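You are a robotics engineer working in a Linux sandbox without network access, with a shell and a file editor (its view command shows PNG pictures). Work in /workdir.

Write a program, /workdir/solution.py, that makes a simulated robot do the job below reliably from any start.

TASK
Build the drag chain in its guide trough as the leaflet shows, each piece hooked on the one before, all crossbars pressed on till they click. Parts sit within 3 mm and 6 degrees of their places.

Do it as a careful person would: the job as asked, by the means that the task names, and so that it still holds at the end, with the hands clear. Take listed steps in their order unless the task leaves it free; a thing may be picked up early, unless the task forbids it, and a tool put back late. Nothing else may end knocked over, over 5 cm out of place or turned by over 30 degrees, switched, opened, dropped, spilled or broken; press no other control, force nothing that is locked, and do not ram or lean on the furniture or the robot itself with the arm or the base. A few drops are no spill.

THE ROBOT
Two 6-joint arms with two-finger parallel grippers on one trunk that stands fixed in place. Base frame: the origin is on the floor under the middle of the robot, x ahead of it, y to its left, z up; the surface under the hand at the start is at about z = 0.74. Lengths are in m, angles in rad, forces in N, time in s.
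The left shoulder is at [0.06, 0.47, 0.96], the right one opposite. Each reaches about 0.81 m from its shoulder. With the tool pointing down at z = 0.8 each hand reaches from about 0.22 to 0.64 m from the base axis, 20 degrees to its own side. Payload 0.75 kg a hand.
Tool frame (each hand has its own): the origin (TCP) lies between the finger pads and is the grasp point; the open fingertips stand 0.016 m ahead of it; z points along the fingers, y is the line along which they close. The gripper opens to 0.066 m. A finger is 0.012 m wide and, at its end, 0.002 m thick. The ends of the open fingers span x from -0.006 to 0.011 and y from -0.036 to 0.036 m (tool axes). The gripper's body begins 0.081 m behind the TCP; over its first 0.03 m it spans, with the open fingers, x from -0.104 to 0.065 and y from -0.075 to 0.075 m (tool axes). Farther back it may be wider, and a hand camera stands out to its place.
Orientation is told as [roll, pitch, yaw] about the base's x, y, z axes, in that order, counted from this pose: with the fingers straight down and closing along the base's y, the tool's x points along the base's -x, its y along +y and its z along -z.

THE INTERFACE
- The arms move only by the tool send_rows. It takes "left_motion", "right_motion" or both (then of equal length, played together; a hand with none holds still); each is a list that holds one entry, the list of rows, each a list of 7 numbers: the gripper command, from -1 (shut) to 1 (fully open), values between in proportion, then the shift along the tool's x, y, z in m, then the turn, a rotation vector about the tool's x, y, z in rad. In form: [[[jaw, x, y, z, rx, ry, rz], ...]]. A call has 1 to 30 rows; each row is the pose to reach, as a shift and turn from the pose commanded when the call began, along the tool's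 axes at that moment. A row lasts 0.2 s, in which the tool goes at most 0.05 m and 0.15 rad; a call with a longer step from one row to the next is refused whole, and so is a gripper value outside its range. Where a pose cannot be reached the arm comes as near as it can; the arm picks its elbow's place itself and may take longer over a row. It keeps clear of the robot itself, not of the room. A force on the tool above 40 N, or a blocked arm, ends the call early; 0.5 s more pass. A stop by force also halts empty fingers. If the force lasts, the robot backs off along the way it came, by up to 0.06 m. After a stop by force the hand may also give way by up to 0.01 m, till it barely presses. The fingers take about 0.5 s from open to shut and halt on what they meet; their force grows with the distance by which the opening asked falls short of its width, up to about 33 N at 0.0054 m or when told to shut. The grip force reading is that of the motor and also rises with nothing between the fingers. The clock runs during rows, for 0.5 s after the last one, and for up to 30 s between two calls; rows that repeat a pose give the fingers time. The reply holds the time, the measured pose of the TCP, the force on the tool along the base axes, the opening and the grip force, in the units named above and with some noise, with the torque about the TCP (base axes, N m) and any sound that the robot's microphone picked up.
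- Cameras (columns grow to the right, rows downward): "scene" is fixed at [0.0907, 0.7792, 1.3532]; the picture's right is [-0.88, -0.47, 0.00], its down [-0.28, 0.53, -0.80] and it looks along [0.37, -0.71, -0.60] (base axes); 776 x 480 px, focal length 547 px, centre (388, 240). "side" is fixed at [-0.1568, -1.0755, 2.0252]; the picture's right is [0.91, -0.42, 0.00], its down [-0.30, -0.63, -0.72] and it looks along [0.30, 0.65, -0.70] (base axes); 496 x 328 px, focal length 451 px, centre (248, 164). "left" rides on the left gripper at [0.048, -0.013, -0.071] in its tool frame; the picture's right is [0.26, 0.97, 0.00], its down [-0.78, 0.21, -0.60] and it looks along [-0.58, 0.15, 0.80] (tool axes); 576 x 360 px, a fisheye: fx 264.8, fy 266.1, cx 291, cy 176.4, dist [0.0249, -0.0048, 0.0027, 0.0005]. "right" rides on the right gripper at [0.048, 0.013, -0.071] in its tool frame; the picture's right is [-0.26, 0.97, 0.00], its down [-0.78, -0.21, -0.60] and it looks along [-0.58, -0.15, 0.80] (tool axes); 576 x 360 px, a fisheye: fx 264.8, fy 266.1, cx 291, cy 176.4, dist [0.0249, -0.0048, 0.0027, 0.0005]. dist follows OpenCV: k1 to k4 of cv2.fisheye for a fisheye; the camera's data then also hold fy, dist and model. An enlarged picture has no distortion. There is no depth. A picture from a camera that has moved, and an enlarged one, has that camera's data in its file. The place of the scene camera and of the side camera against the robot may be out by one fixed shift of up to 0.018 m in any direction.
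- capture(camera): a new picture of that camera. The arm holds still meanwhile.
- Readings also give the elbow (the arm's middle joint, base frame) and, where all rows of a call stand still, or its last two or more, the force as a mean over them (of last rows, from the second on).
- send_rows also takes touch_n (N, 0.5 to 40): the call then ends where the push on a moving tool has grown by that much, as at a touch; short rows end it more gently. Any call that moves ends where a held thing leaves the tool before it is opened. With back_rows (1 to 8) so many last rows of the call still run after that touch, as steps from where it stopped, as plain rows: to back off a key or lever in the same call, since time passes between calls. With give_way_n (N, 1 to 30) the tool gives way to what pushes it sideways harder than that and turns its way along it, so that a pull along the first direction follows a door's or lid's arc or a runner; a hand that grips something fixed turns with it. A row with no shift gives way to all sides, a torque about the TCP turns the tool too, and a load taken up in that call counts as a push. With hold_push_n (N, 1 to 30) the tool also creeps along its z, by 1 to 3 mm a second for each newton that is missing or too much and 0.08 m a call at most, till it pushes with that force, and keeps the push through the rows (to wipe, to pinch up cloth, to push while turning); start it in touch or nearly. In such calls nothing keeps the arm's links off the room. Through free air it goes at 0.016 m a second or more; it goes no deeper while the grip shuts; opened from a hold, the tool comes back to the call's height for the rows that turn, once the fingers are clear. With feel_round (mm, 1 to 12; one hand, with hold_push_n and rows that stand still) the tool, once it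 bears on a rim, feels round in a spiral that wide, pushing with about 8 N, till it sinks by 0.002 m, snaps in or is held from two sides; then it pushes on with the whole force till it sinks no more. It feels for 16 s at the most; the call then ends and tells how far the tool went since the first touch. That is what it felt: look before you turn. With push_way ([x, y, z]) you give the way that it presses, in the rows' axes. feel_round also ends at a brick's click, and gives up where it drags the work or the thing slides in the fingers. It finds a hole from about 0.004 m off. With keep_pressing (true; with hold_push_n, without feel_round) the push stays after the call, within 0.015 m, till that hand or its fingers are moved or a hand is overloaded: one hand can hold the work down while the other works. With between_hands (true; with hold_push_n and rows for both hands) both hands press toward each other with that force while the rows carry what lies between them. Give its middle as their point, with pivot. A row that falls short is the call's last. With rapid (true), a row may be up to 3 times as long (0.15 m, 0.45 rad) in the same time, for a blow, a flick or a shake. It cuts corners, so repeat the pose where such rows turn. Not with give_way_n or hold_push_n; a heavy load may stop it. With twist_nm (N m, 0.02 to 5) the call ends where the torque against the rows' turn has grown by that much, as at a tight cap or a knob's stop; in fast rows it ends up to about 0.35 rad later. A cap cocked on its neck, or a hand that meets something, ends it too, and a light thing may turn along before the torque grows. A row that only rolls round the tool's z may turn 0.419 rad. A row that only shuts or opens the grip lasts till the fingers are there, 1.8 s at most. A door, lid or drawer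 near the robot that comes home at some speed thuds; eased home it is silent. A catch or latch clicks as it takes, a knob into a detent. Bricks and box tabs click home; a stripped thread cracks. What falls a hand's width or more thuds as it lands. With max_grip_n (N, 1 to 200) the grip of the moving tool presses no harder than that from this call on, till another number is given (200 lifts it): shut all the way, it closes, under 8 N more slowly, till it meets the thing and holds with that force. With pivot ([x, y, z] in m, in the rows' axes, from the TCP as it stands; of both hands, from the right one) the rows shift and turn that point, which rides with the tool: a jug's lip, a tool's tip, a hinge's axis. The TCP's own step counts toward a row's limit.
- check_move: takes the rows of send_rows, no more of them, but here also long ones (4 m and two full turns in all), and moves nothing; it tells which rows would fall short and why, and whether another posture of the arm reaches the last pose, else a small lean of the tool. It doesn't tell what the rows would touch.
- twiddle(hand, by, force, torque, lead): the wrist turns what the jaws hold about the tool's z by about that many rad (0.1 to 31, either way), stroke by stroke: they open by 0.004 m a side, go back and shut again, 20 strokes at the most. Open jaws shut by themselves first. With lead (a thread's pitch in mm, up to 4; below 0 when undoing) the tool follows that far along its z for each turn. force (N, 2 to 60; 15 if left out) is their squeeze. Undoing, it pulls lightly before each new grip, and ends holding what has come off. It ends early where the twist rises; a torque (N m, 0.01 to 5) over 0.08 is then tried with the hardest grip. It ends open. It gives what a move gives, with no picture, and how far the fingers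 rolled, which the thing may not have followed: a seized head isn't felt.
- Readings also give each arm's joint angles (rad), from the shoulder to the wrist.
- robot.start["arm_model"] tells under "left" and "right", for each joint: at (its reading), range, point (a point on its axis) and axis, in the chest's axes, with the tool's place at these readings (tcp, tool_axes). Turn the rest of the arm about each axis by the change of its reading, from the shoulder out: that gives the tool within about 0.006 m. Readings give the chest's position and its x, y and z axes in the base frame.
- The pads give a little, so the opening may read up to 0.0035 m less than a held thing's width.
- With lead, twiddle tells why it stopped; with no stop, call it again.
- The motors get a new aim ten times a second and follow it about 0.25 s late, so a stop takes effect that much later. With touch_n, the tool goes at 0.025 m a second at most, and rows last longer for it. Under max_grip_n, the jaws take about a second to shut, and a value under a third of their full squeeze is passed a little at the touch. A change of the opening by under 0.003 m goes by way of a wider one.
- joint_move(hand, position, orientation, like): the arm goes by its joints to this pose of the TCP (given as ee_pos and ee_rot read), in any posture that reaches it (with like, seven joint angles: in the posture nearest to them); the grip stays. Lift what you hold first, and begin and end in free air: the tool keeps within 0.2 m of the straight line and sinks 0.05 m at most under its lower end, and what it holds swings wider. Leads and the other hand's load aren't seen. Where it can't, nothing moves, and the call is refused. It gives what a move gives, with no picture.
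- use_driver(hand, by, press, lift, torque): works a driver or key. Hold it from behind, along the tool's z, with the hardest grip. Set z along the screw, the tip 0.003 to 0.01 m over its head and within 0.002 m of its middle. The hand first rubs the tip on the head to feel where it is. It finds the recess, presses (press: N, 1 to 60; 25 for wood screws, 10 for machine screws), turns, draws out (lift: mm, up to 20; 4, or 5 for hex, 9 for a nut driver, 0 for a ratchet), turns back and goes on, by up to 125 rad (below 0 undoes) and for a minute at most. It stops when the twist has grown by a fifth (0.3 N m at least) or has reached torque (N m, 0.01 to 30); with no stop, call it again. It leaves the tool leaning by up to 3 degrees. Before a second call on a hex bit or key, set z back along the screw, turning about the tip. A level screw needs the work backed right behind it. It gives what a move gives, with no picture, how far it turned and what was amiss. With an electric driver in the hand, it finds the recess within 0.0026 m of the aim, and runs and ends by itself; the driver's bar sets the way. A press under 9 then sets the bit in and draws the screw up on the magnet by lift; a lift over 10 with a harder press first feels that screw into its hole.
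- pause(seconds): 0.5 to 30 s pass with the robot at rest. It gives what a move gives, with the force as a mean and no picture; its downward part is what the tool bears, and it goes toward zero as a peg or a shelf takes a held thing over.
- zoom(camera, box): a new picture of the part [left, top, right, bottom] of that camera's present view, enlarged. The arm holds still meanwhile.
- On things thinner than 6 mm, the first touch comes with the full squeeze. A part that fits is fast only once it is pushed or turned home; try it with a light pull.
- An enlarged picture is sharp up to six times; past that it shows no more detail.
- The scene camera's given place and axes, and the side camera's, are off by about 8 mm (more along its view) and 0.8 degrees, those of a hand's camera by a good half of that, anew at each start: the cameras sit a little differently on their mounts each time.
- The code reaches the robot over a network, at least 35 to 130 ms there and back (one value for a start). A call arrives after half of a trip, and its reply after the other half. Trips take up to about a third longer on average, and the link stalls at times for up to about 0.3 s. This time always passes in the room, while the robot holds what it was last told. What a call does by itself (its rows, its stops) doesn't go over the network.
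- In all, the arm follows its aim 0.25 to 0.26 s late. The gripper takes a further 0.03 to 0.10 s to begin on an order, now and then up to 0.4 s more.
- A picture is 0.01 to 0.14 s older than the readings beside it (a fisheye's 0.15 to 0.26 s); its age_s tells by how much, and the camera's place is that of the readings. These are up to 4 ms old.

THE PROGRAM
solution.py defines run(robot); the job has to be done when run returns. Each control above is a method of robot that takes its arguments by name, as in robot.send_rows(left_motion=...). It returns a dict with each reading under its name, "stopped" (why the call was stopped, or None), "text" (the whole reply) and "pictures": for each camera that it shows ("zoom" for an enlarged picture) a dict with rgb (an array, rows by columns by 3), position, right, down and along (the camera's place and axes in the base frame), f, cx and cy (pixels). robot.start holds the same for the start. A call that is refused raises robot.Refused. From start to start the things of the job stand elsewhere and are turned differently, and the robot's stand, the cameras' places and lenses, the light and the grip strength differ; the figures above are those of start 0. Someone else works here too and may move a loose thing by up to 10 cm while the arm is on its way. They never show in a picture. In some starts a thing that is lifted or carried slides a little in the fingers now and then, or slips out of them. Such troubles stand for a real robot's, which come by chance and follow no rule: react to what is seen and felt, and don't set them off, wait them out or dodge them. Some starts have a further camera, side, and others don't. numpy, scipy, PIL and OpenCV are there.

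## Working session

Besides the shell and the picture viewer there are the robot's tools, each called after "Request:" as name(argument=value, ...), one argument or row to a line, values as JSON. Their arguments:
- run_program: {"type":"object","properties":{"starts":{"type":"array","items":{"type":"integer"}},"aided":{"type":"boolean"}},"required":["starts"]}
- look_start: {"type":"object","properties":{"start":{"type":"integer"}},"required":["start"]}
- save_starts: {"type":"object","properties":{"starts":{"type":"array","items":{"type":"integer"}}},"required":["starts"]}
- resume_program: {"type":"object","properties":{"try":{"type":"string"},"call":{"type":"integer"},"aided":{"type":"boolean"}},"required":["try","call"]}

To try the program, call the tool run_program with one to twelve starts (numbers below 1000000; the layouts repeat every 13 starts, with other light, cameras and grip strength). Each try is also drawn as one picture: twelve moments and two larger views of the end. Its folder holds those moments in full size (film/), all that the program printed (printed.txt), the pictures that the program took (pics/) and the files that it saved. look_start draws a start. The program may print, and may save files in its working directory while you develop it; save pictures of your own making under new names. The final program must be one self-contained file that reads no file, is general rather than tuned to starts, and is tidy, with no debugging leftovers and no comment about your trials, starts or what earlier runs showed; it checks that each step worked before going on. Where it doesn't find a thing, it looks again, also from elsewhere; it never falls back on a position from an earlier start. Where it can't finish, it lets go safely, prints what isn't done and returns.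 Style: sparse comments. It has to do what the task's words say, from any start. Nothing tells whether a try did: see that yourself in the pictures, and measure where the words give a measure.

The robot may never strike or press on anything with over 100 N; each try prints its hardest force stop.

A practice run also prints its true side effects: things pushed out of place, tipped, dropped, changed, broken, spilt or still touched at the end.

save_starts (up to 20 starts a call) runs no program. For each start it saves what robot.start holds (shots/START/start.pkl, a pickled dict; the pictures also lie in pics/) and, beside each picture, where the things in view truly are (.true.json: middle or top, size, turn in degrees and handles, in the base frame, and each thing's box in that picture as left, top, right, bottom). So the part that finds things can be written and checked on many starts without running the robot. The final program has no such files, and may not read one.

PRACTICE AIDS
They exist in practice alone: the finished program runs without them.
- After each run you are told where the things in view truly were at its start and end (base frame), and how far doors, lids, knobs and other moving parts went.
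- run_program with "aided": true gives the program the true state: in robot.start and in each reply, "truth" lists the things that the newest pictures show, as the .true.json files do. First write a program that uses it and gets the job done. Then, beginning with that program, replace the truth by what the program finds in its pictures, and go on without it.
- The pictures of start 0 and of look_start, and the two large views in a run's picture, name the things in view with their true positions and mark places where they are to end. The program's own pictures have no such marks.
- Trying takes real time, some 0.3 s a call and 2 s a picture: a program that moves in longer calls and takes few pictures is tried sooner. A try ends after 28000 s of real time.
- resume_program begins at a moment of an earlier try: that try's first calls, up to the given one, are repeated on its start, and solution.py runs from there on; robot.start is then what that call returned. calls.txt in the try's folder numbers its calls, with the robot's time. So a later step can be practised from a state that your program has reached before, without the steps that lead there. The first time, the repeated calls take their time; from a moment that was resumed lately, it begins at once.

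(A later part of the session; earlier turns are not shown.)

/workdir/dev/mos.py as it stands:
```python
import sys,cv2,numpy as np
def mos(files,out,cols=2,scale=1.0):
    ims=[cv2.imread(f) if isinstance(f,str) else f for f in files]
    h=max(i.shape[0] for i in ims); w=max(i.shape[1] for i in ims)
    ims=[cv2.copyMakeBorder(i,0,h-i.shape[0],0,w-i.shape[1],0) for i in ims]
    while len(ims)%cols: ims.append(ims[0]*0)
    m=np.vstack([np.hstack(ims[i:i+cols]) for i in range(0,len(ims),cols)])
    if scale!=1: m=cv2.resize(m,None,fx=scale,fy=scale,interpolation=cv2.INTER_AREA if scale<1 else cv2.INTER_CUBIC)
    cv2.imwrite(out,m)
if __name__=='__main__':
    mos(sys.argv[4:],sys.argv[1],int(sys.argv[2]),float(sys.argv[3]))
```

Request:
run_program(
  starts=[131,133,134,135,139,142,143,145,149,150,151,153],
)

```text
start 131: the program ran to its end; ended at 822 s after 557 calls; force stops 0; side effects: none; picture: runs/018_start131/film.png
truly, at the start (base frame, m): blue anchor bracket middle [0.606, 0.098, 0.767], turned 9.0 degrees; orange end bracket middle [0.582, -0.055, 0.767], turned -92.0 degrees; loose chain link middle [0.338, 0.403, 0.767], turned -14.0 degrees; loose chain link middle [0.47, 0.329, 0.767], turned 14.0 degrees; loose chain link middle [0.617, 0.383, 0.767], turned -113.0 degrees; loose chain link middle [0.371, -0.219, 0.767], turned 143.0 degrees; loose chain link middle [0.559, -0.388, 0.762], turned 64.0 degrees; loose chain link middle [0.627, -0.268, 0.767], turned 164.0 degrees; white crossbar middle [0.383, 0.257, 0.76], turned 11.0 degrees; white crossbar middle [0.369, 0.193, 0.76], turned 59.0 degrees; white crossbar middle [0.559, 0.225, 0.76], turned -65.0 degrees; white crossbar middle [0.397, 0.11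, 0.76], turned 61.0 degrees; white crossbar middle [0.625, -0.139, 0.755], turned -89.0 degrees; white crossbar middle [0.404, -0.132, 0.76], turned -54.0 degrees; guide trough middle [0.482, 0.035, 0.76], turned -90.0 degrees; chain kit board middle [0.47, 0.035, 0.745], turned -90.0 degrees
truly, at the end (base frame, m): blue anchor bracket middle [0.481, 0.208, 0.773], turned -90.0 degrees; orange end bracket middle [0.481, -0.142, 0.773], turned -90.0 degrees; loose chain link middle [0.481, 0.107, 0.773], turned -90.0 degrees; loose chain link middle [0.481, 0.156, 0.773], turned -90.0 degrees; loose chain link middle [0.481, 0.057, 0.773], turned -90.0 degrees; loose chain link middle [0.481, -0.042, 0.773], turned -90.0 degrees; loose chain link middle [0.482, 0.007, 0.773], turned -90.0 degrees; loose chain link middle [0.481, -0.092, 0.773], turned -90.0 degrees; white crossbar middle [0.481, 0.156, 0.782], turned -90.0 degrees; white crossbar middle [0.481, 0.107, 0.782], turned -90.0 degrees; white crossbar middle [0.482, 0.007, 0.782], turned -90.0 degrees; white crossbar middle [0.481, 0.057, 0.782], turned -90.0 degrees; white crossbar middle [0.481, -0.092, 0.782], turned 90.0 degrees; white crossbar middle [0.481, -0.042, 0.782], turned 90.0 degrees; green wiping cloth middle [0.458, 0.618, 0.759], its own corners [[0.433, 0.687, 0.741], [0.37, 0.607, 0.759], [0.408, 0.58, 0.759], [0.521, 0.7, 0.741]], 28% lying open; short black tube middle [0.589, -0.58, 0.802], turned -90.0 degrees
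The chain is built and every crossbar has clicked.

start 133: the program ran to its end; ended at 878 s after 587 calls; force stops 0; side effects: none; picture: runs/018_start133/film.png
truly, at the start (base frame, m): blue anchor bracket middle [0.611, 0.091, 0.767], turned 99.0 degrees; orange end bracket middle [0.61, -0.13, 0.767], turned -18.0 degrees; loose chain link middle [0.345, 0.31, 0.767], turned 153.0 degrees; loose chain link middle [0.387, 0.439, 0.764], turned -142.0 degrees; loose chain link middle [0.586, 0.376, 0.767], turned 79.0 degrees; loose chain link middle [0.427, -0.287, 0.767], turned 168.0 degrees; loose chain link middle [0.669, -0.238, 0.757], turned 115.0 degrees; loose chain link middle [0.593, -0.37, 0.764], turned 107.0 degrees; white crossbar middle [0.327, -0.025, 0.76], turned -137.0 degrees; white crossbar middle [0.593, 0.296, 0.76], turned -57.0 degrees; white crossbar middle [0.563, 0.161, 0.76], turned -98.0 degrees; white crossbar middle [0.378, 0.05, 0.76], turned -71.0 degrees; white crossbar middle [0.302, 0.057, 0.75], turned 172.0 degrees; white crossbar middle [0.329, -0.207, 0.76], turned 170.0 degrees; chain kit board middle [0.47, 0.035, 0.745], turned -90.0 degrees; guide trough middle [0.482, 0.035, 0.76], turned -90.0 degrees
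truly, at the end (base frame, m): blue anchor bracket middle [0.482, 0.208, 0.773], turned -90.0 degrees; orange end bracket middle [0.482, -0.143, 0.773], turned -90.0 degrees; loose chain link middle [0.482, 0.106, 0.773], turned -90.0 degrees; loose chain link middle [0.482, 0.056, 0.773], turned -90.0 degrees; loose chain link middle [0.482, 0.156, 0.773], turned -90.0 degrees; loose chain link middle [0.482, -0.043, 0.773], turned -90.0 degrees; loose chain link middle [0.482, -0.093, 0.773], turned -90.0 degrees; loose chain link middle [0.482, 0.007, 0.773], turned -90.0 degrees; white crossbar middle [0.482, 0.007, 0.782], turned -90.0 degrees; white crossbar middle [0.482, 0.156, 0.782], turned -90.0 degrees; white crossbar middle [0.482, 0.056, 0.782], turned -90.0 degrees; white crossbar middle [0.482, 0.106, 0.782], turned 90.0 degrees; white crossbar middle [0.482, -0.093, 0.782], turned 90.0 degrees; white crossbar middle [0.482, -0.043, 0.782], turned -90.0 degrees; green wiping cloth middle [0.458, 0.618, 0.759], its own corners [[0.432, 0.687, 0.741], [0.37, 0.607, 0.759], [0.408, 0.58, 0.759], [0.52, 0.701, 0.741]], 28% lying open; short black tube middle [0.589, -0.58, 0.802], turned -90.0 degrees
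The chain is built and every crossbar has clicked.

start 134: the program ran to its end; ended at 897 s after 597 calls; force stops 0; side effects: none; picture: runs/018_start134/film.png
truly, at the start (base frame, m): blue anchor bracket middle [0.607, 0.209, 0.767], turned -100.0 degrees; orange end bracket middle [0.587, -0.149, 0.767], turned -150.0 degrees; loose chain link middle [0.373, 0.438, 0.764], turned 130.0 degrees; loose chain link middle [0.675, 0.348, 0.757], turned 4.0 degrees; loose chain link middle [0.492, 0.454, 0.762], turned -108.0 degrees; loose chain link middle [0.382, -0.174, 0.767], turned -53.0 degrees; loose chain link middle [0.475, -0.28, 0.767], turned 86.0 degrees; loose chain link middle [0.662, -0.293, 0.76], turned -46.0 degrees; white crossbar middle [0.392, 0.273, 0.76], turned -56.0 degrees; white crossbar middle [0.299, 0.136, 0.75], turned 171.0 degrees; white crossbar middle [0.352, 0.167, 0.76], turned -132.0 degrees; white crossbar middle [0.578, -0.006, 0.76], turned 40.0 degrees; white crossbar middle [0.349, -0.027, 0.76], turned -36.0 degrees; white crossbar middle [0.318, 0.026, 0.755], turned 79.0 degrees; guide trough middle [0.482, 0.035, 0.76], turned -90.0 degrees; chain kit board middle [0.47, 0.035, 0.745], turned -90.0 degrees
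truly, at the end (base frame, m): blue anchor bracket middle [0.481, 0.209, 0.773], turned -90.0 degrees; orange end bracket middle [0.482, -0.143, 0.773], turned -90.0 degrees; loose chain link middle [0.481, 0.107, 0.773], turned -90.0 degrees; loose chain link middle [0.481, 0.057, 0.773], turned -90.0 degrees; loose chain link middle [0.481, 0.157, 0.773], turned -90.0 degrees; loose chain link middle [0.481, 0.007, 0.773], turned -90.0 degrees; loose chain link middle [0.482, -0.043, 0.773], turned -90.0 degrees; loose chain link middle [0.482, -0.093, 0.773], turned -90.0 degrees; white crossbar middle [0.481, 0.107, 0.782], turned 90.0 degrees; white crossbar middle [0.482, -0.093, 0.782], turned -90.0 degrees; white crossbar middle [0.481, 0.157, 0.782], turned 90.0 degrees; white crossbar middle [0.481, 0.057, 0.782], turned 90.0 degrees; white crossbar middle [0.482, -0.043, 0.782], turned -90.0 degrees; white crossbar middle [0.481, 0.007, 0.782], turned -90.0 degrees; green wiping cloth middle [0.458, 0.618, 0.759], its own corners [[0.433, 0.687, 0.741], [0.37, 0.607, 0.759], [0.408, 0.58, 0.759], [0.521, 0.7, 0.741]], 28% lying open; short black tube middle [0.589, -0.58, 0.802], turned -90.0 degrees
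The chain is built and every crossbar has clicked.

start 135: the program ran to its end; ended at 936 s after 623 calls; force stops 0; side effects: none; picture: runs/018_start135/film.png
truly, at the start (base frame, m): blue anchor bracket middle [0.324, -0.076, 0.767], turned 1.0 degrees; orange end bracket middle [0.6, -0.112, 0.767], turned -77.0 degrees; loose chain link middle [0.336, 0.201, 0.767], turned 6.0 degrees; loose chain link middle [0.335, 0.313, 0.767], turned -14.0 degrees; loose chain link middle [0.627, 0.263, 0.767], turned -140.0 degrees; loose chain link middle [0.341, -0.316, 0.767], turned -169.0 degrees; loose chain link middle [0.348, -0.426, 0.767], turned -145.0 degrees; loose chain link middle [0.55, -0.478, 0.762], turned -54.0 degrees; white crossbar middle [0.302, -0.216, 0.75], turned 17.0 degrees; white crossbar middle [0.516, 0.244, 0.76], turned -168.0 degrees; white crossbar middle [0.402, -0.138, 0.76], turned 4.0 degrees; white crossbar middle [0.296, 0.089, 0.75], turned -174.0 degrees; white crossbar middle [0.602, -0.206, 0.76], turned -118.0 degrees; white crossbar middle [0.447, -0.472, 0.747], turned -89.0 degrees; guide trough middle [0.482, -0.065, 0.76], turned -90.0 degrees; chain kit board middle [0.47, -0.065, 0.745], turned -90.0 degrees
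truly, at the end (base frame, m): blue anchor bracket middle [0.481, 0.108, 0.773], turned -89.0 degrees; orange end bracket middle [0.482, -0.243, 0.773], turned -90.0 degrees; loose chain link middle [0.481, 0.056, 0.773], turned -89.0 degrees; loose chain link middle [0.481, -0.143, 0.773], turned -89.0 degrees; loose chain link middle [0.481, -0.193, 0.773], turned -89.0 degrees; loose chain link middle [0.481, -0.044, 0.773], turned -90.0 degrees; loose chain link middle [0.481, -0.094, 0.773], turned -89.0 degrees; loose chain link middle [0.481, 0.006, 0.773], turned -89.0 degrees; white crossbar middle [0.481, -0.094, 0.782], turned 91.0 degrees; white crossbar middle [0.481, 0.056, 0.782], turned -89.0 degrees; white crossbar middle [0.481, -0.044, 0.782], turned -89.0 degrees; white crossbar middle [0.481, 0.006, 0.782], turned 91.0 degrees; white crossbar middle [0.481, -0.143, 0.782], turned -90.0 degrees; white crossbar middle [0.481, -0.193, 0.782], turned 90.0 degrees; green wiping cloth middle [0.458, 0.518, 0.759], its own corners [[0.433, 0.587, 0.741], [0.37, 0.507, 0.759], [0.408, 0.48, 0.759], [0.521, 0.6, 0.741]], 28% lying open; short black tube middle [0.589, -0.68, 0.802], turned -90.0 degrees
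The chain is built and every crossbar has clicked.

start 139: the program ran to its end; ended at 945 s after 661 calls; force stops 0; side effects: none; picture: runs/018_start139/film.png
truly, at the start (base frame, m): blue anchor bracket middle [0.583, 0.098, 0.767], turned 122.0 degrees; orange end bracket middle [0.591, -0.141, 0.767], turned -57.0 degrees; loose chain link middle [0.376, 0.451, 0.763], turned -43.0 degrees; loose chain link middle [0.477, 0.388, 0.767], turned -91.0 degrees; loose chain link middle [0.577, 0.281, 0.767], turned -114.0 degrees; loose chain link middle [0.329, -0.213, 0.767], turned -82.0 degrees; loose chain link middle [0.665, -0.308, 0.757], turned -90.0 degrees; loose chain link middle [0.467, -0.33, 0.767], turned 56.0 degrees; white crossbar middle [0.305, 0.172, 0.755], turned 27.0 degrees; white crossbar middle [0.304, 0.289, 0.75], turned 11.0 degrees; white crossbar middle [0.368, -0.128, 0.76], turned -150.0 degrees; white crossbar middle [0.375, 0.11, 0.76], turned 98.0 degrees; white crossbar middle [0.298, -0.051, 0.747], turned -163.0 degrees; white crossbar middle [0.296, 0.044, 0.75], turned 166.0 degrees; guide trough middle [0.482, 0.035, 0.76], turned -90.0 degrees; chain kit board middle [0.47, 0.035, 0.745], turned -90.0 degrees
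truly, at the end (base frame, m): blue anchor bracket middle [0.481, 0.208, 0.773], turned -90.0 degrees; orange end bracket middle [0.481, -0.143, 0.773], turned -90.0 degrees; loose chain link middle [0.481, 0.058, 0.773], turned -91.0 degrees; loose chain link middle [0.481, 0.157, 0.773], turned -91.0 degrees; loose chain link middle [0.481, 0.107, 0.773], turned -91.0 degrees; loose chain link middle [0.481, -0.042, 0.773], turned -90.0 degrees; loose chain link middle [0.481, -0.093, 0.773], turned -90.0 degrees; loose chain link middle [0.481, 0.008, 0.773], turned -90.0 degrees; white crossbar middle [0.481, 0.008, 0.782], turned -90.0 degrees; white crossbar middle [0.481, 0.058, 0.782], turned -90.0 degrees; white crossbar middle [0.481, -0.042, 0.782], turned -90.0 degrees; white crossbar middle [0.481, 0.157, 0.782], turned -90.0 degrees; white crossbar middle [0.481, -0.093, 0.782], turned 90.0 degrees; white crossbar middle [0.481, 0.107, 0.782], turned -90.0 degrees; green wiping cloth middle [0.458, 0.618, 0.759], its own corners [[0.432, 0.687, 0.741], [0.37, 0.607, 0.759], [0.408, 0.58, 0.759], [0.52, 0.701, 0.741]], 28% lying open; short black tube middle [0.589, -0.58, 0.802], turned -90.0 degrees
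The chain is built and every crossbar has clicked.

start 142: the program ran to its end; ended at 1006 s after 658 calls; force stops 0; side effects: none; picture: runs/018_start142/film.png
truly, at the start (base frame, m): blue anchor bracket middle [0.58, -0.151, 0.767], turned 7.0 degrees; orange end bracket middle [0.606, -0.237, 0.767], turned -170.0 degrees; loose chain link middle [0.586, 0.099, 0.767], turned 87.0 degrees; loose chain link middle [0.483, 0.304, 0.767], turned 86.0 degrees; loose chain link middle [0.66, 0.254, 0.76], turned -58.0 degrees; loose chain link middle [0.435, -0.417, 0.767], turned -128.0 degrees; loose chain link middle [0.368, -0.271, 0.767], turned 134.0 degrees; loose chain link middle [0.639, -0.448, 0.764], turned 165.0 degrees; white crossbar middle [0.35, 0.301, 0.76], turned -179.0 degrees; white crossbar middle [0.391, 0.163, 0.76], turned -173.0 degrees; white crossbar middle [0.293, 0.114, 0.75], turned -174.0 degrees; white crossbar middle [0.384, -0.003, 0.76], turned 101.0 degrees; white crossbar middle [0.329, -0.136, 0.76], turned -132.0 degrees; white crossbar middle [0.314, -0.187, 0.755], turned -102.0 degrees; guide trough middle [0.482, -0.065, 0.76], turned -90.0 degrees; chain kit board middle [0.47, -0.065, 0.745], turned -90.0 degrees
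truly, at the end (base frame, m): blue anchor bracket middle [0.481, 0.108, 0.773], turned -90.0 degrees; orange end bracket middle [0.481, -0.243, 0.773], turned -90.0 degrees; loose chain link middle [0.481, -0.193, 0.773], turned -90.0 degrees; loose chain link middle [0.481, 0.057, 0.773], turned -90.0 degrees; loose chain link middle [0.481, -0.142, 0.773], turned -90.0 degrees; loose chain link middle [0.481, -0.092, 0.773], turned -90.0 degrees; loose chain link middle [0.481, -0.042, 0.773], turned -90.0 degrees; loose chain link middle [0.481, 0.007, 0.773], turned -90.0 degrees; white crossbar middle [0.481, 0.057, 0.782], turned 90.0 degrees; white crossbar middle [0.481, -0.193, 0.782], turned -90.0 degrees; white crossbar middle [0.481, -0.142, 0.782], turned 90.0 degrees; white crossbar middle [0.481, -0.092, 0.782], turned 90.0 degrees; white crossbar middle [0.481, -0.042, 0.782], turned 90.0 degrees; white crossbar middle [0.481, 0.007, 0.782], turned 90.0 degrees; green wiping cloth middle [0.458, 0.518, 0.759], its own corners [[0.433, 0.587, 0.741], [0.37, 0.507, 0.759], [0.408, 0.48, 0.759], [0.521, 0.6, 0.741]], 28% lying open; short black tube middle [0.589, -0.68, 0.802], turned -90.0 degrees
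The chain is built and every crossbar has clicked.

start 143: the program ran to its end; ended at 907 s after 600 calls; force stops 0; side effects: none; picture: runs/018_start143/film.png
truly, at the start (base frame, m): blue anchor bracket middle [0.542, 0.108, 0.767], turned -53.0 degrees; orange end bracket middle [0.544, -0.024, 0.767], turned -86.0 degrees; loose chain link middle [0.318, 0.312, 0.767], turned 50.0 degrees; loose chain link middle [0.448, 0.332, 0.767], turned -41.0 degrees; loose chain link middle [0.561, 0.397, 0.767], turned -126.0 degrees; loose chain link middle [0.309, -0.367, 0.764], turned -179.0 degrees; loose chain link middle [0.34, -0.186, 0.767], turned -176.0 degrees; loose chain link middle [0.467, -0.295, 0.767], turned 42.0 degrees; white crossbar middle [0.364, 0.193, 0.76], turned -164.0 degrees; white crossbar middle [0.362, 0.451, 0.75], turned -49.0 degrees; white crossbar middle [0.329, -0.088, 0.76], turned -98.0 degrees; white crossbar middle [0.274, 0.2, 0.76], turned -21.0 degrees; white crossbar middle [0.574, -0.189, 0.755], turned -93.0 degrees; white crossbar middle [0.607, -0.256, 0.747], turned -178.0 degrees; guide trough middle [0.432, 0.035, 0.76], turned -90.0 degrees; chain kit board middle [0.42, 0.035, 0.745], turned -90.0 degrees
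truly, at the end (base frame, m): blue anchor bracket middle [0.432, 0.208, 0.773], turned -90.0 degrees; orange end bracket middle [0.431, -0.144, 0.773], turned -90.0 degrees; loose chain link middle [0.432, 0.055, 0.773], turned -90.0 degrees; loose chain link middle [0.432, 0.156, 0.773], turned -90.0 degrees; loose chain link middle [0.432, 0.106, 0.773], turned -90.0 degrees; loose chain link middle [0.431, -0.094, 0.773], turned -90.0 degrees; loose chain link middle [0.432, -0.044, 0.773], turned -90.0 degrees; loose chain link middle [0.432, 0.006, 0.773], turned -90.0 degrees; white crossbar middle [0.432, 0.106, 0.782], turned -90.0 degrees; white crossbar middle [0.432, 0.056, 0.782], turned 90.0 degrees; white crossbar middle [0.432, 0.006, 0.782], turned -90.0 degrees; white crossbar middle [0.432, 0.156, 0.782], turned -91.0 degrees; white crossbar middle [0.432, -0.044, 0.782], turned -90.0 degrees; white crossbar middle [0.431, -0.094, 0.782], turned -90.0 degrees; green wiping cloth middle [0.408, 0.618, 0.759], its own corners [[0.383, 0.687, 0.741], [0.32, 0.607, 0.759], [0.358, 0.58, 0.759], [0.471, 0.7, 0.741]], 28% lying open; short black tube middle [0.539, -0.58, 0.802], turned -90.0 degrees
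The chain is built and every crossbar has clicked.

start 145: the program ran to its end; ended at 981 s after 665 calls; force stops 0; side effects: none; picture: runs/018_start145/film.png
truly, at the start (base frame, m): blue anchor bracket middle [0.632, 0.199, 0.765], turned 84.0 degrees; orange end bracket middle [0.601, -0.042, 0.767], turned -149.0 degrees; loose chain link middle [0.371, 0.479, 0.767], turned 113.0 degrees; loose chain link middle [0.477, 0.45, 0.767], turned -178.0 degrees; loose chain link middle [0.681, 0.377, 0.757], turned 144.0 degrees; loose chain link middle [0.649, -0.205, 0.762], turned -35.0 degrees; loose chain link middle [0.474, -0.2, 0.767], turned -156.0 degrees; loose chain link middle [0.578, -0.327, 0.763], turned 78.0 degrees; white crossbar middle [0.367, -0.11, 0.76], turned 146.0 degrees; white crossbar middle [0.307, 0.073, 0.75], turned 176.0 degrees; white crossbar middle [0.336, 0.302, 0.76], turned 40.0 degrees; white crossbar middle [0.365, 0.173, 0.76], turned -162.0 degrees; white crossbar middle [0.42, -0.076, 0.76], turned 163.0 degrees; white crossbar middle [0.351, -0.172, 0.76], turned 80.0 degrees; guide trough middle [0.482, 0.085, 0.76], turned -90.0 degrees; chain kit board middle [0.47, 0.085, 0.745], turned -90.0 degrees
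truly, at the end (base frame, m): blue anchor bracket middle [0.481, 0.258, 0.773], turned -90.0 degrees; orange end bracket middle [0.481, -0.094, 0.773], turned -90.0 degrees; loose chain link middle [0.481, 0.156, 0.773], turned -90.0 degrees; loose chain link middle [0.481, 0.206, 0.773], turned -90.0 degrees; loose chain link middle [0.481, 0.006, 0.773], turned -90.0 degrees; loose chain link middle [0.481, -0.043, 0.773], turned -90.0 degrees; loose chain link middle [0.481, 0.056, 0.773], turned -90.0 degrees; loose chain link middle [0.481, 0.106, 0.773], turned -90.0 degrees; white crossbar middle [0.481, 0.006, 0.782], turned -90.0 degrees; white crossbar middle [0.481, 0.156, 0.782], turned -90.0 degrees; white crossbar middle [0.481, 0.106, 0.782], turned -90.0 degrees; white crossbar middle [0.481, 0.206, 0.782], turned -90.0 degrees; white crossbar middle [0.481, -0.043, 0.782], turned 90.0 degrees; white crossbar middle [0.481, 0.056, 0.782], turned -89.0 degrees; short black tube middle [0.589, -0.53, 0.802], turned -90.0 degrees; green wiping cloth middle [0.458, 0.668, 0.759], its own corners [[0.433, 0.737, 0.741], [0.37, 0.657, 0.759], [0.408, 0.63, 0.759], [0.521, 0.75, 0.741]], 28% lying open
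The chain is built and every crossbar has clicked.

start 149: the program ran to its end; ended at 1675 s after 1111 calls; force stops 0; side effects: none; picture: runs/018_start149/film.png
truly, at the start (base frame, m): blue anchor bracket middle [0.532, -0.024, 0.767], turned -87.0 degrees; orange end bracket middle [0.559, -0.118, 0.767], turned -175.0 degrees; loose chain link middle [0.301, 0.152, 0.767], turned 159.0 degrees; loose chain link middle [0.425, 0.2, 0.767], turned -95.0 degrees; loose chain link middle [0.557, 0.233, 0.767], turned -27.0 degrees; loose chain link middle [0.301, -0.458, 0.767], turned -7.0 degrees; loose chain link middle [0.282, -0.29, 0.767], turned -82.0 degrees; loose chain link middle [0.587, -0.438, 0.764], turned -8.0 degrees; white crossbar middle [0.42, 0.28, 0.755], turned -124.0 degrees; white crossbar middle [0.501, 0.065, 0.76], turned -12.0 degrees; white crossbar middle [0.316, -0.002, 0.76], turned -25.0 degrees; white crossbar middle [0.509, -0.364, 0.76], turned -11.0 degrees; white crossbar middle [0.376, -0.235, 0.76], turned -176.0 degrees; white crossbar middle [0.37, -0.468, 0.76], turned 10.0 degrees; guide trough middle [0.432, -0.115, 0.76], turned -90.0 degrees; chain kit board middle [0.42, -0.115, 0.745], turned -90.0 degrees
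truly, at the end (base frame, m): blue anchor bracket middle [0.433, 0.06, 0.773], turned -90.0 degrees; orange end bracket middle [0.435, -0.291, 0.773], turned -91.0 degrees; loose chain link middle [0.435, -0.19, 0.773], turned -90.0 degrees; loose chain link middle [0.433, 0.008, 0.773], turned -90.0 degrees; loose chain link middle [0.435, -0.241, 0.773], turned -90.0 degrees; loose chain link middle [0.434, -0.041, 0.773], turned -90.0 degrees; loose chain link middle [0.435, -0.141, 0.773], turned -90.0 degrees; loose chain link middle [0.434, -0.091, 0.773], turned -90.0 degrees; white crossbar middle [0.433, 0.008, 0.782], turned 90.0 degrees; white crossbar middle [0.432, -0.189, 0.794], turned 92.0 degrees; white crossbar middle [0.434, -0.041, 0.782], turned 90.0 degrees; white crossbar middle [0.434, -0.091, 0.782], turned 90.0 degrees; white crossbar middle [0.449, -0.19, 0.778], turned -91.0 degrees; white crossbar middle [0.435, -0.141, 0.782], turned 90.0 degrees; green wiping cloth middle [0.408, 0.468, 0.759], its own corners [[0.383, 0.537, 0.741], [0.32, 0.457, 0.759], [0.358, 0.43, 0.759], [0.471, 0.55, 0.741]], 28% lying open; yellow wiping cloth middle [0.642, 0.464, 0.756], its own corners [[0.552, 0.446, 0.752], [0.587, 0.372, 0.741], [0.685, 0.382, 0.742], [0.669, 0.564, 0.741]], 36% lying open
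Not done: crossbar 5 is not in its place; crossbar 6 is not in its place

start 150: the program ran to its end; ended at 938 s after 617 calls; force stops 0; side effects: none; picture: runs/018_start150/film.png
truly, at the start (base frame, m): blue anchor bracket middle [0.591, 0.23, 0.767], turned -113.0 degrees; orange end bracket middle [0.595, -0.016, 0.767], turned -134.0 degrees; loose chain link middle [0.377, 0.431, 0.766], turned 119.0 degrees; loose chain link middle [0.464, 0.393, 0.767], turned -90.0 degrees; loose chain link middle [0.546, 0.43, 0.766], turned 75.0 degrees; loose chain link middle [0.334, -0.255, 0.767], turned 44.0 degrees; loose chain link middle [0.451, -0.363, 0.765], turned -103.0 degrees; loose chain link middle [0.599, -0.369, 0.764], turned -6.0 degrees; white crossbar middle [0.346, -0.034, 0.76], turned -100.0 degrees; white crossbar middle [0.32, 0.103, 0.755], turned -80.0 degrees; white crossbar middle [0.367, 0.233, 0.76], turned -15.0 degrees; white crossbar middle [0.419, -0.153, 0.76], turned -19.0 degrees; white crossbar middle [0.599, -0.161, 0.76], turned -136.0 degrees; white crossbar middle [0.321, 0.215, 0.76], turned -3.0 degrees; chain kit board middle [0.47, 0.035, 0.745], turned -90.0 degrees; guide trough middle [0.482, 0.035, 0.76], turned -90.0 degrees
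truly, at the end (base frame, m): blue anchor bracket middle [0.481, 0.208, 0.773], turned -90.0 degrees; orange end bracket middle [0.481, -0.142, 0.773], turned -90.0 degrees; loose chain link middle [0.481, 0.157, 0.773], turned -90.0 degrees; loose chain link middle [0.481, 0.107, 0.773], turned -90.0 degrees; loose chain link middle [0.481, 0.057, 0.773], turned -90.0 degrees; loose chain link middle [0.481, 0.007, 0.773], turned -90.0 degrees; loose chain link middle [0.481, -0.042, 0.773], turned -90.0 degrees; loose chain link middle [0.482, -0.092, 0.773], turned -90.0 degrees; white crossbar middle [0.481, 0.057, 0.782], turned -90.0 degrees; white crossbar middle [0.481, 0.107, 0.782], turned 90.0 degrees; white crossbar middle [0.481, 0.157, 0.782], turned 90.0 degrees; white crossbar middle [0.481, -0.042, 0.782], turned -90.0 degrees; white crossbar middle [0.482, -0.092, 0.782], turned 90.0 degrees; white crossbar middle [0.481, 0.007, 0.782], turned -90.0 degrees; green wiping cloth middle [0.458, 0.618, 0.759], its own corners [[0.433, 0.687, 0.741], [0.37, 0.607, 0.759], [0.408, 0.58, 0.759], [0.521, 0.7, 0.741]], 28% lying open; short black tube middle [0.589, -0.58, 0.802], turned -90.0 degrees
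The chain is built and every crossbar has clicked.

start 151: the program ran to its end; ended at 963 s after 646 calls; force stops 0; side effects: none; picture: runs/018_start151/film.png
truly, at the start (base frame, m): blue anchor bracket middle [0.328, 0.158, 0.767], turned 96.0 degrees; orange end bracket middle [0.611, -0.174, 0.767], turned 77.0 degrees; loose chain link middle [0.596, 0.126, 0.767], turned -19.0 degrees; loose chain link middle [0.58, -0.022, 0.767], turned -32.0 degrees; loose chain link middle [0.639, 0.24, 0.764], turned -163.0 degrees; loose chain link middle [0.363, -0.444, 0.767], turned -78.0 degrees; loose chain link middle [0.521, -0.449, 0.767], turned 156.0 degrees; loose chain link middle [0.656, -0.372, 0.76], turned -23.0 degrees; white crossbar middle [0.395, 0.33, 0.755], turned -67.0 degrees; white crossbar middle [0.537, 0.225, 0.76], turned -165.0 degrees; white crossbar middle [0.4, 0.116, 0.76], turned 0.0 degrees; white crossbar middle [0.402, -0.232, 0.76], turned -115.0 degrees; white crossbar middle [0.492, -0.349, 0.76], turned -161.0 degrees; white crossbar middle [0.355, -0.289, 0.76], turned -116.0 degrees; guide trough middle [0.482, -0.065, 0.76], turned -90.0 degrees; chain kit board middle [0.47, -0.065, 0.745], turned -90.0 degrees
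truly, at the end (base frame, m): blue anchor bracket middle [0.481, 0.108, 0.773], turned -90.0 degrees; orange end bracket middle [0.481, -0.243, 0.773], turned -90.0 degrees; loose chain link middle [0.481, 0.006, 0.773], turned -90.0 degrees; loose chain link middle [0.481, 0.056, 0.773], turned -90.0 degrees; loose chain link middle [0.481, -0.193, 0.773], turned -90.0 degrees; loose chain link middle [0.481, -0.043, 0.773], turned -90.0 degrees; loose chain link middle [0.481, -0.093, 0.773], turned -90.0 degrees; loose chain link middle [0.481, -0.143, 0.773], turned -90.0 degrees; white crossbar middle [0.481, 0.056, 0.782], turned -90.0 degrees; white crossbar middle [0.481, 0.006, 0.782], turned -89.0 degrees; white crossbar middle [0.481, -0.193, 0.782], turned 90.0 degrees; white crossbar middle [0.481, -0.093, 0.782], turned -90.0 degrees; white crossbar middle [0.481, -0.043, 0.782], turned -90.0 degrees; white crossbar middle [0.481, -0.143, 0.782], turned 90.0 degrees; green wiping cloth middle [0.458, 0.518, 0.759], its own corners [[0.433, 0.587, 0.741], [0.37, 0.507, 0.759], [0.408, 0.48, 0.759], [0.521, 0.6, 0.741]], 28% lying open; short black tube middle [0.589, -0.68, 0.802], turned -90.0 degrees
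The chain is built and every crossbar has clicked.

start 153: the program ran to its end; ended at 1614 s after 806 calls; force stops 0; side effects: none; picture: runs/018_start153/film.png
truly, at the start (base frame, m): blue anchor bracket middle [0.591, 0.21, 0.767], turned -173.0 degrees; orange end bracket middle [0.633, 0.0, 0.765], turned 85.0 degrees; loose chain link middle [0.582, 0.313, 0.767], turned -11.0 degrees; loose chain link middle [0.386, 0.234, 0.767], turned 8.0 degrees; loose chain link middle [0.543, 0.436, 0.765], turned -60.0 degrees; loose chain link middle [0.381, -0.233, 0.767], turned 64.0 degrees; loose chain link middle [0.583, -0.163, 0.767], turned -81.0 degrees; loose chain link middle [0.48, -0.366, 0.764], turned 90.0 degrees; white crossbar middle [0.627, 0.136, 0.755], turned -68.0 degrees; white crossbar middle [0.318, 0.341, 0.76], turned -162.0 degrees; white crossbar middle [0.396, -0.091, 0.76], turned 129.0 degrees; white crossbar middle [0.381, -0.026, 0.76], turned -87.0 degrees; white crossbar middle [0.315, -0.374, 0.747], turned 74.0 degrees; white crossbar middle [0.315, -0.231, 0.757], turned -163.0 degrees; guide trough middle [0.482, 0.035, 0.76], turned -90.0 degrees; chain kit board middle [0.47, 0.035, 0.745], turned -90.0 degrees
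truly, at the end (base frame, m): blue anchor bracket middle [0.482, 0.208, 0.773], turned -90.0 degrees; orange end bracket middle [0.655, -0.059, 0.761], turned 17.0 degrees; loose chain link middle [0.482, 0.055, 0.773], turned -90.0 degrees; loose chain link middle [0.482, 0.156, 0.773], turned -90.0 degrees; loose chain link middle [0.482, 0.106, 0.773], turned -90.0 degrees; loose chain link middle [0.482, -0.045, 0.773], turned -91.0 degrees; loose chain link middle [0.481, -0.095, 0.773], turned -91.0 degrees; loose chain link middle [0.482, 0.005, 0.773], turned -90.0 degrees; white crossbar middle [0.627, 0.136, 0.755], turned -68.0 degrees; white crossbar middle [0.318, 0.341, 0.76], turned -162.0 degrees; white crossbar middle [0.396, -0.091, 0.76], turned 129.0 degrees; white crossbar middle [0.381, -0.026, 0.76], turned -87.0 degrees; white crossbar middle [0.315, -0.374, 0.747], turned 74.0 degrees; white crossbar middle [0.316, -0.231, 0.757], turned -163.0 degrees; green wiping cloth middle [0.458, 0.618, 0.759], its own corners [[0.433, 0.687, 0.741], [0.37, 0.607, 0.759], [0.408, 0.58, 0.759], [0.521, 0.7, 0.741]], 28% lying open; short black tube middle [0.589, -0.58, 0.802], turned -90.0 degrees
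Not done: the end bracket is not in its place; crossbar 1 is not in its place; crossbar 2 is not in its place; crossbar 3 is not in its place; crossbar 4 is not in its place; crossbar 5 is not in its place; crossbar 6 is not in its place
```

```bash
cd /workdir && cp -r src src_v18 && python3 dev/odd.py 18; cat dev/n.sh
```

```text
131 moves15 0.92 0.95 0.5 33:LOST-anchor 236:at6.9 S2.4 S-0.9 cpu45 0:stirs4x1
133 moves17 0.87 0.91 0.63 532:doubt-bar1 S3.5 S1.1 cpu53
134 moves17 0.85 0.92 0.6 344:LOST-bar 368:trough 545:doubt-bar1 S2.6 S1.4 cpu54
135 moves18 0.88 0.84 0.64 33:LOST-bar 33:LOST-bar 33:LOST-bar 48:LOST-bar 65:SEARCH 68:LOST-link 68:stirs4x1 592:doubt-bar1 S3.1 S1.3 cpu62
139 moves19 0.91 0.89 0.7 33:LOST-link 226:DROP 226:SEARCH 216link:FAILED 398:slid(-2,-2,-11°) 475:HEARD-pop 476:PRESS 521:doubt-bar1 556:doubt-bar1 S2.6 S1.8 S-0.7 cpu59
142 moves19 0.87 0.91 0.59 248:LOST-link 245link:FAILED 302:LOST-link 517:at3.7 541:doubt-bar1 578:slid(1,-2,8°) S2.5 S1.8 S0.6 cpu52
143 moves17 0.89 0.92 0.67 33:LOST-bar 59:LOST-bar 59:SEARCH 158:LOST-bar 192:LOST-bar 218:SEARCH 223:LOST-bar 249:SEARCH 370:doubt-link1 S2.0 579:doubt-bar1 S2.6 S1.4 cpu54
145 moves20 0.92 0.93 0.65 33:LOST-bar 33:LOST-end 33:LOST-bar 335:LOST-link 398:doubt-anchor1 599:doubt-end1 S2.6 S1.1 cpu58
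149 moves23 0.81 0.9 0.59 488:doubt-link1 551:slid(-4,-2,-12°) 560:stirs3x1 604:slid(-5,-1,-12°) 697:doubt-bar1 699:doubt-bar2 699:doubt-link1 699:SEARCH 701:doubt-link2 701:SEARCH 703:doubt-link3 703:SEARCH 705:SEARCH 707:doubt-link1 707:SEARCH 709:SEARCH 711:SEARCH 713:SEARCH 715:SEARCH 717:SEARCH 721:SEARCH 724:SEARCH 726:SEARCH 728:SEARCH 730:SEARCH 732:SEARCH 612bar:FAILED 734:stirs5x3 785:slid(2,0,10°) 785:doubt-link2 816:doubt-link3 847:slid(-6,-2,-23°) 853:stirs5x3 884:slid(4,1,7°) 886:slid(-8,0,-17°) 943:doubt-bar1 943:doubt-bar1 945:stirs5x3 948:LOST-bar 948:doubt-link1 948:doubt-link1 948:SEARCH 950:SEARCH 952:SEARCH 954:SEARCH 956:SEARCH 958:SEARCH 960:SEARCH 962:SEARCH 964:SEARCH 966:SEARCH 969:SEARCH 971:SEARCH 974:SEARCH 977:SEARCH 979:SEARCH 981:SEARCH 983:SEARCH 985:SEARCH 987:SEARCH 991:SEARCH 993:SEARCH 995:SEARCH 997:SEARCH 999:SEARCH 1001:SEARCH 1003:SEARCH 1005:SEARCH 1007:SEAR
150 moves18 0.92 0.91 0.68 33:LOST-end 56:LOST-bar 132:DROP 132:SEARCH 134:LOST-link 117link:FAILED 375:DROP 375:SEARCH 364bar:FAILED 473:HEARD-pop 474:PRESS 525:doubt-link1 525:doubt-bar1 560:doubt-link1 S2.2 S0.6 cpu56
151 moves20 0.9 0.92 0.63 33:LOST-bar 33:LOST-link 33:SEARCH 35:SEARCH 38:SEARCH 41:SEARCH 44:SEARCH 47:SEARCH 239:DROP 239:SEARCH 228link:FAILED 273:DROP 273:SEARCH 261link:FAILED 382:at5.2 455:slid(-2,-0,-8°) 615:doubt-bar1 640:doubt-bar1 S-0.6 cpu57
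153 moves8 0.86 0.92 0.73 33:LOST-bar 191:LOST-bar 200:LOST-bar 258:LOST-end 258:SEARCH 261:SEARCH 263:SEARCH 265:SEARCH 270:SEARCH 274:LOST-bar 274:SEARCH 277:SEARCH 280:SEARCH 283:SEARCH 286:SEARCH 289:SEARCH 292:SEARCH 295:SEARCH 298:SEARCH 301:SEARCH 304:SEARCH 307:SEARCH 311:SEARCH 313:SEARCH 315:SEARCH 320:SEARCH 324:SEARCH 327:SEARCH 330:SEARCH 333:SEARCH 336:SEARCH 339:SEARCH 342:SEARCH 345:SEARCH 348:SEARCH 351:SEARCH 354:SEARCH 357:SEARCH 361:SEARCH 363:SEARCH 365:SEARCH 370:SEARCH 374:SEARCH 377:SEARCH 380:SEARCH 383:SEARCH 386:SEARCH 389:SEARCH 392:SEARCH 395:SEARCH 398:SEARCH 401:SEARCH 404:SEARCH 407:SEARCH 411:SEARCH 413:SEARCH 415:SEARCH 420:SEARCH 424:SEARCH 427:SEARCH 430:SEARCH 433:SEARCH 436:LOST-bar 436:SEARCH 439:SEARCH 442:SEARCH 445:SEARCH 448:SEARCH 451:SEARCH 454:SEARCH 457:SEARCH 461:SEARCH 463:SEARCH 465:SEARCH 470:SEARCH 474:SEARCH 477:SEARCH 480:SEARCH 483:SEARCH 486:S
#!/bin/bash
# n.sh run start from to [exclude]
awk -v a=$3 -v b=$4 '{i=substr($1,2)+0} i>=a&&i<=b' /workdir/runs/$(printf %03d $1)_start$2/notes.txt | grep -vE "${5:- trough }" | sed 's/  */ /g' | cut -c1-170
```

```bash
cd /workdir && grep -n " end " runs/018_start153/notes.txt | grep -v SEARCH | head; dev/n.sh 18 153 250 275 sink; cat dev/pic.py; sed -n 1,80p dev/common.py
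```

```text
13:[33] found end [634.6 -2.3 766.8] 0.49
183:[253] MOVE end 7 left 28.5 [635.6 -0.7 765.4] [34 24 18] w8 f[0.0 0.0 180.0] p-50 y30 r30
185:[258] LOST end [635.7 -0.7 765.6]
[253] FITTED link 6 [0.3 -0.3 0.3 -0.1 -0.2 -0.5] [302.6 -0.9 0.3] 0
[253] MOVE end 7 left 28.5 [635.6 -0.7 765.4] [34 24 18] w8 f[0.0 0.0 180.0] p-50 y30 r30
[256] hover loose [0.1 0.1 0.2 0.2 -0.0 0.2] [-2.1 -4.3 3.1 -0.7 0.2 0.2]
[258] LOST end [635.7 -0.7 765.6]
[258] hover lost [0.1 0.1 0.2 0.2 -0.0 0.2] [-0.8 -2.0 5.1 -0.1 -0.0 -0.1]
[258] SEARCH ['end'] 0.64 -0.0
[261] SEARCH ['end'] 0.64 -0.0
[263] SEARCH ['end'] 0.57 -0.08
[265] SEARCH ['end'] 0.57 0.08
[270] SEARCH ['end'] 0.45 -0.12
[274] LOST bar [316.4 -225.1 750.3]
[274] found bar [316.9 -229.7 758.2] 0.77
[274] SEARCH ['end'] 0.45 0.12
import sys,pickle,glob,os
sys.path.insert(0,'/workdir/dev'); from mos import mos
fs=[]; run=None; scale=0.7; cols=3
for a in sys.argv[1:]:
    if '_' in a:
        n,s=a.split('_'); run=f'/workdir/runs/{int(n):03d}_start{s}'; L=pickle.load(open(run+'/log.pkl','rb'))
        F=dict(zip([i for i,l in enumerate(L) if l[0]=='zoom'],sorted(glob.glob(run+'/pics/*_zoom.png'),key=lambda f:int(os.path.basename(f).split('_')[0]))))
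    elif '.' in a: scale=float(a)
    elif a[0]=='c': cols=int(a[1:])
    else: fs.append(F[max(i for i in F if i<=int(a))])
if os.path.exists('/workdir/pics/m0.png'): os.remove('/workdir/pics/m0.png')
mos(fs,'/workdir/pics/m0.png',min(cols,len(fs)),scale)
import sys,glob,pickle,json,time
sys.path.insert(0,'/workdir/dev')
from mos import mos
for f in sorted(glob.glob('/workdir/src/[a-y]_*.py')):
    exec(compile(open(f).read(),f,'exec'))
np.set_printoptions(precision=2,suppress=True,linewidth=170)
def draw(view,items,img=None,k=1):
    if img is None: img=cv2.resize(view.rgb[...,::-1],None,fx=k,fy=k,interpolation=cv2.INTER_CUBIC).copy()
    for it in items:
        shape,T=it[:2]
        _,px,n,rim=view.visible(shape,T,it[2] if len(it)>2 else ())
        for p,r in zip(px,rim):
            q=np.round((p+0.5)*k-0.5).astype(int)
            img[q[1],q[0]]=(0,0,255) if r else (0,255,255)
    return img
def six(v): return np.r_[v[:3]/MM,v[3:]/DEG]
def loadpic(f):
    p=json.load(open(f[:-4]+'.json')); p['rgb']=cv2.imread(f)[...,::-1]; return p
KN={'blue anchor bracket':'anchor','orange end bracket':'end','loose chain link':'link','white crossbar':'bar','guide trough':'trough'}
def layout(s):
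    out={}
    for f in glob.glob(f'/workdir/shots/{s%13}/pics/*.true.json'):
        for t in [v for v in json.load(open(f)).values() if isinstance(v,list)][0]:
            if t['name'] in KN: out[(t['name'],tuple(t['centre']))]=dict(t,kind=KN[t['name']])
    return list(out.values())
class Replay:
    def __init__(s,run):
        s.dir=run; s.L=pickle.load(open(run+'/log.pkl','rb')); s.start=s.L[0][2]
        s.files=dict(zip([i for i,l in enumerate(s.L) if l[0]=='zoom'],sorted(glob.glob(run+'/pics/*_zoom.png'))))
    def zoom(s,**k):
        p=dict(s.L[s.i][2]['pictures']['zoom']); p['rgb']=cv2.imread(s.files[s.i])[...,::-1]; return {'pictures':{'zoom':p}}
    def views(s,arms):
        for s.i,(n,k,r) in enumerate(s.L):
            if 'left_ee_pos' in r:
                for a in arms: a.note(r)
            if n=='zoom': v=[a for a in arms if a.name==k['camera']][0].picture(); v.i=s.i; yield v
def dbg(*a): pass
import os
LIMIT=99; PRESS=14
def rundir(a):
    n,s=a.split('_'); return f'/workdir/runs/{int(n):03d}_start{s}'
class RR(Replay):
    i=0
    def __init__(s,run):
        Replay.__init__(s,run if '/' in run else rundir(run))
        s.files=dict(zip([i for i,l in enumerate(s.L) if l[0]=='zoom'],sorted(glob.glob(s.dir+'/pics/*_zoom.png'),key=lambda f:int(os.path.basename(f).split('_')[0]))))
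    def zoom(s,**k): s.i+=1; assert s.L[s.i][0]=='zoom'; return Replay.zoom(s)
    def send_rows(s,**k): s.i+=1; assert s.L[s.i][0]=='send_rows'; return s.L[s.i][2]
    @cached_property
    def snaps(s): return pickle.load(open(s.dir+'/snaps.pkl','rb'))
    def restore(s,i):
        i=max(k for k in s.snaps if k<=i); S=s.snaps[i]; j=Job(s); b=j.bench=Bench(j.estimate,np.eye(4))
        j.estimate.cov=np.float64(S['cov']); b.leaflet=S['leaflet']; [setattr(p,'tumbled',t) for p,t in zip(b.parts,np.broadcast_to(S['tumbled'],14))]; j.fitted=[b.parts[k] for k in S['chain']]
        for t,(T,st) in zip([b.board,b.trough,*b.parts],S['things']): t.T,t.state=T,st
        for a,d in zip(j.arms,S['arms']):
            a.__dict__.update(d); a.errors=a.errors.copy(); a.held=None if d['held'] is None else b.parts[d['held']]; a.room_ahead=b.before_leaflet
        s.i=i-1; a=[a for a in j.arms if a.name==s.L[i][1]['camera']][0]
        return j,a.picture()
```

```bash
cd /workdir && dev/n.sh 18 149 540 700 "sink|trough"
```

```text
[541] right
[551] slid? 0.39 0.63 [-4.5 -0.2 -1.7 -0.1 -12.1 0.5]
[551] load 0.63 [-4.5 -0.2 -1.7 -0.1 -12.1 0.5] 0.0121
[551] put down [291.7 -26.4 750.0]
[554] load 0.56 [1.1 0.0 -0.3 0.3 -0.3 -0.2] 0.0121
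[560] PARKED loose [0.4 -0.7 2.0 3.2 -4.2 0.1]
[560] MOVE bar 5 right 2.0 [291.4 -27.7 762.4] [ 0 0 13] w13 f[-0.0 -0.0 -90.0] p0 y0 r0
[563] hover loose [-0.6 -0.0 -0.4 -0.8 2.1 0.0] [2.9 0.3 -2.5 -1.2 2.1 0.4]
[565] hover loose [-1.0 -0.3 -0.5 -1.4 3.2 0.0] [1.5 0.9 0.1 -0.8 1.3 0.2]
[569] at 2.6 [-0.3 -1.8 -1.4 -1.0 1.1 0.0]
[570] gap 0.0122 [-0.5 -0.7 1.0]
[572] load 0.61 [0.1 0.4 2.0 -1.2 -0.3 0.0] 0.0122
[574] load 0.61 [0.4 0.0 -2.1 -0.2 -0.2 0.3] 0.0122
[576] load 0.62 [-0.1 0.0 0.0 -0.1 -0.2 0.1] 0.0122
[576] line -1 [-1.0 1.0 -13.4 -0.2 0.3 0.2]
[584] sweep
[593] right
[604] slid? 0.47 0.62 [-4.7 -0.1 -0.7 -0.8 -11.9 0.3]
[604] load 0.62 [-4.7 -0.1 -0.7 -0.8 -11.9 0.3] 0.0122
[604] put down [291.7 -26.4 750.0]
[606] slid? 0.53 0.63 [0.1 0.0 -0.5 2.1 -1.4 -0.4]
[606] load 0.53 [0.5 0.3 0.8 0.4 -0.2 -0.4] 0.0122
[612] PARKED loose [0.2 -3.0 0.8 1.1 0.2 0.4]
[612] MOVE bar 5 right 4.3 [292.0 -29.6 761.3] [ 0 0 13] w13 f[0.0 0.0 90.0] p10 y0 r0
[615] hover loose [0.5 0.2 -0.2 1.1 -1.0 0.0] [-0.4 0.4 1.7 2.0 -1.1 -0.2]
[617] hover loose [0.4 0.2 -0.1 1.3 -0.7 -0.2] [-0.9 0.4 -0.0 0.4 0.5 -0.3]
[621] at 0.6 [-0.3 -0.4 0.1 0.3 0.6 -0.2]
[622] gap 0.0122 [-0.1 0.9 5.3]
[624] load 0.59 [-1.0 0.3 -2.3 -0.3 0.3 -0.5] 0.0122
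[627] slid? 0.5 0.58 [-2.1 -0.5 -0.9 2.1 -3.1 -0.4]
[627] load 0.5 [-1.1 -0.1 0.5 0.1 0.2 0.0] 0.0122
[629] load 0.61 [1.1 0.3 -0.5 -0.5 0.1 -0.1] 0.0122
[629] line 1 [1.0 0.5 -12.6 -0.5 -0.4 0.3]
[642] slid? 0.42 0.56 [-1.7 -0.5 0.1 1.2 -4.9 0.2]
[642] load 0.56 [-1.7 -0.5 0.1 1.2 -4.9 0.2] 0.0121
[644] load 0.59 [0.2 0.1 -0.5 -0.0 -0.2 -0.0] 0.0121
[644] line 1 [1.6 0.1 -14.4 0.2 0.2 0.2]
[653] sweep
[663] right
[671] slid? 0.44 0.53 [-3.2 -0.3 -0.1 -0.5 -9.3 0.3]
[671] load 0.44 [0.1 -0.0 -2.9 -0.0 -0.1 0.9] 0.0121
[673] slid? 0.45 0.54 [-1.7 -3.1 8.1 4.6 -1.3 2.6]
[673] load 0.45 [-0.5 -0.6 4.7 -0.3 -0.1 1.2] 0.0121
[673] line 1 [0.5 0.4 -11.2 0.3 0.2 1.6]
[681] sweep
[690] right
[697] DOUBT bar [434.3 -198.9 781.5] 1
[699] DOUBT bar [434.3 -198.9 781.5] 2
[699] DOUBT link [434.2 -199.0 773.8] 1
[699] SEARCH ['bar'] 0.43 -0.2
```

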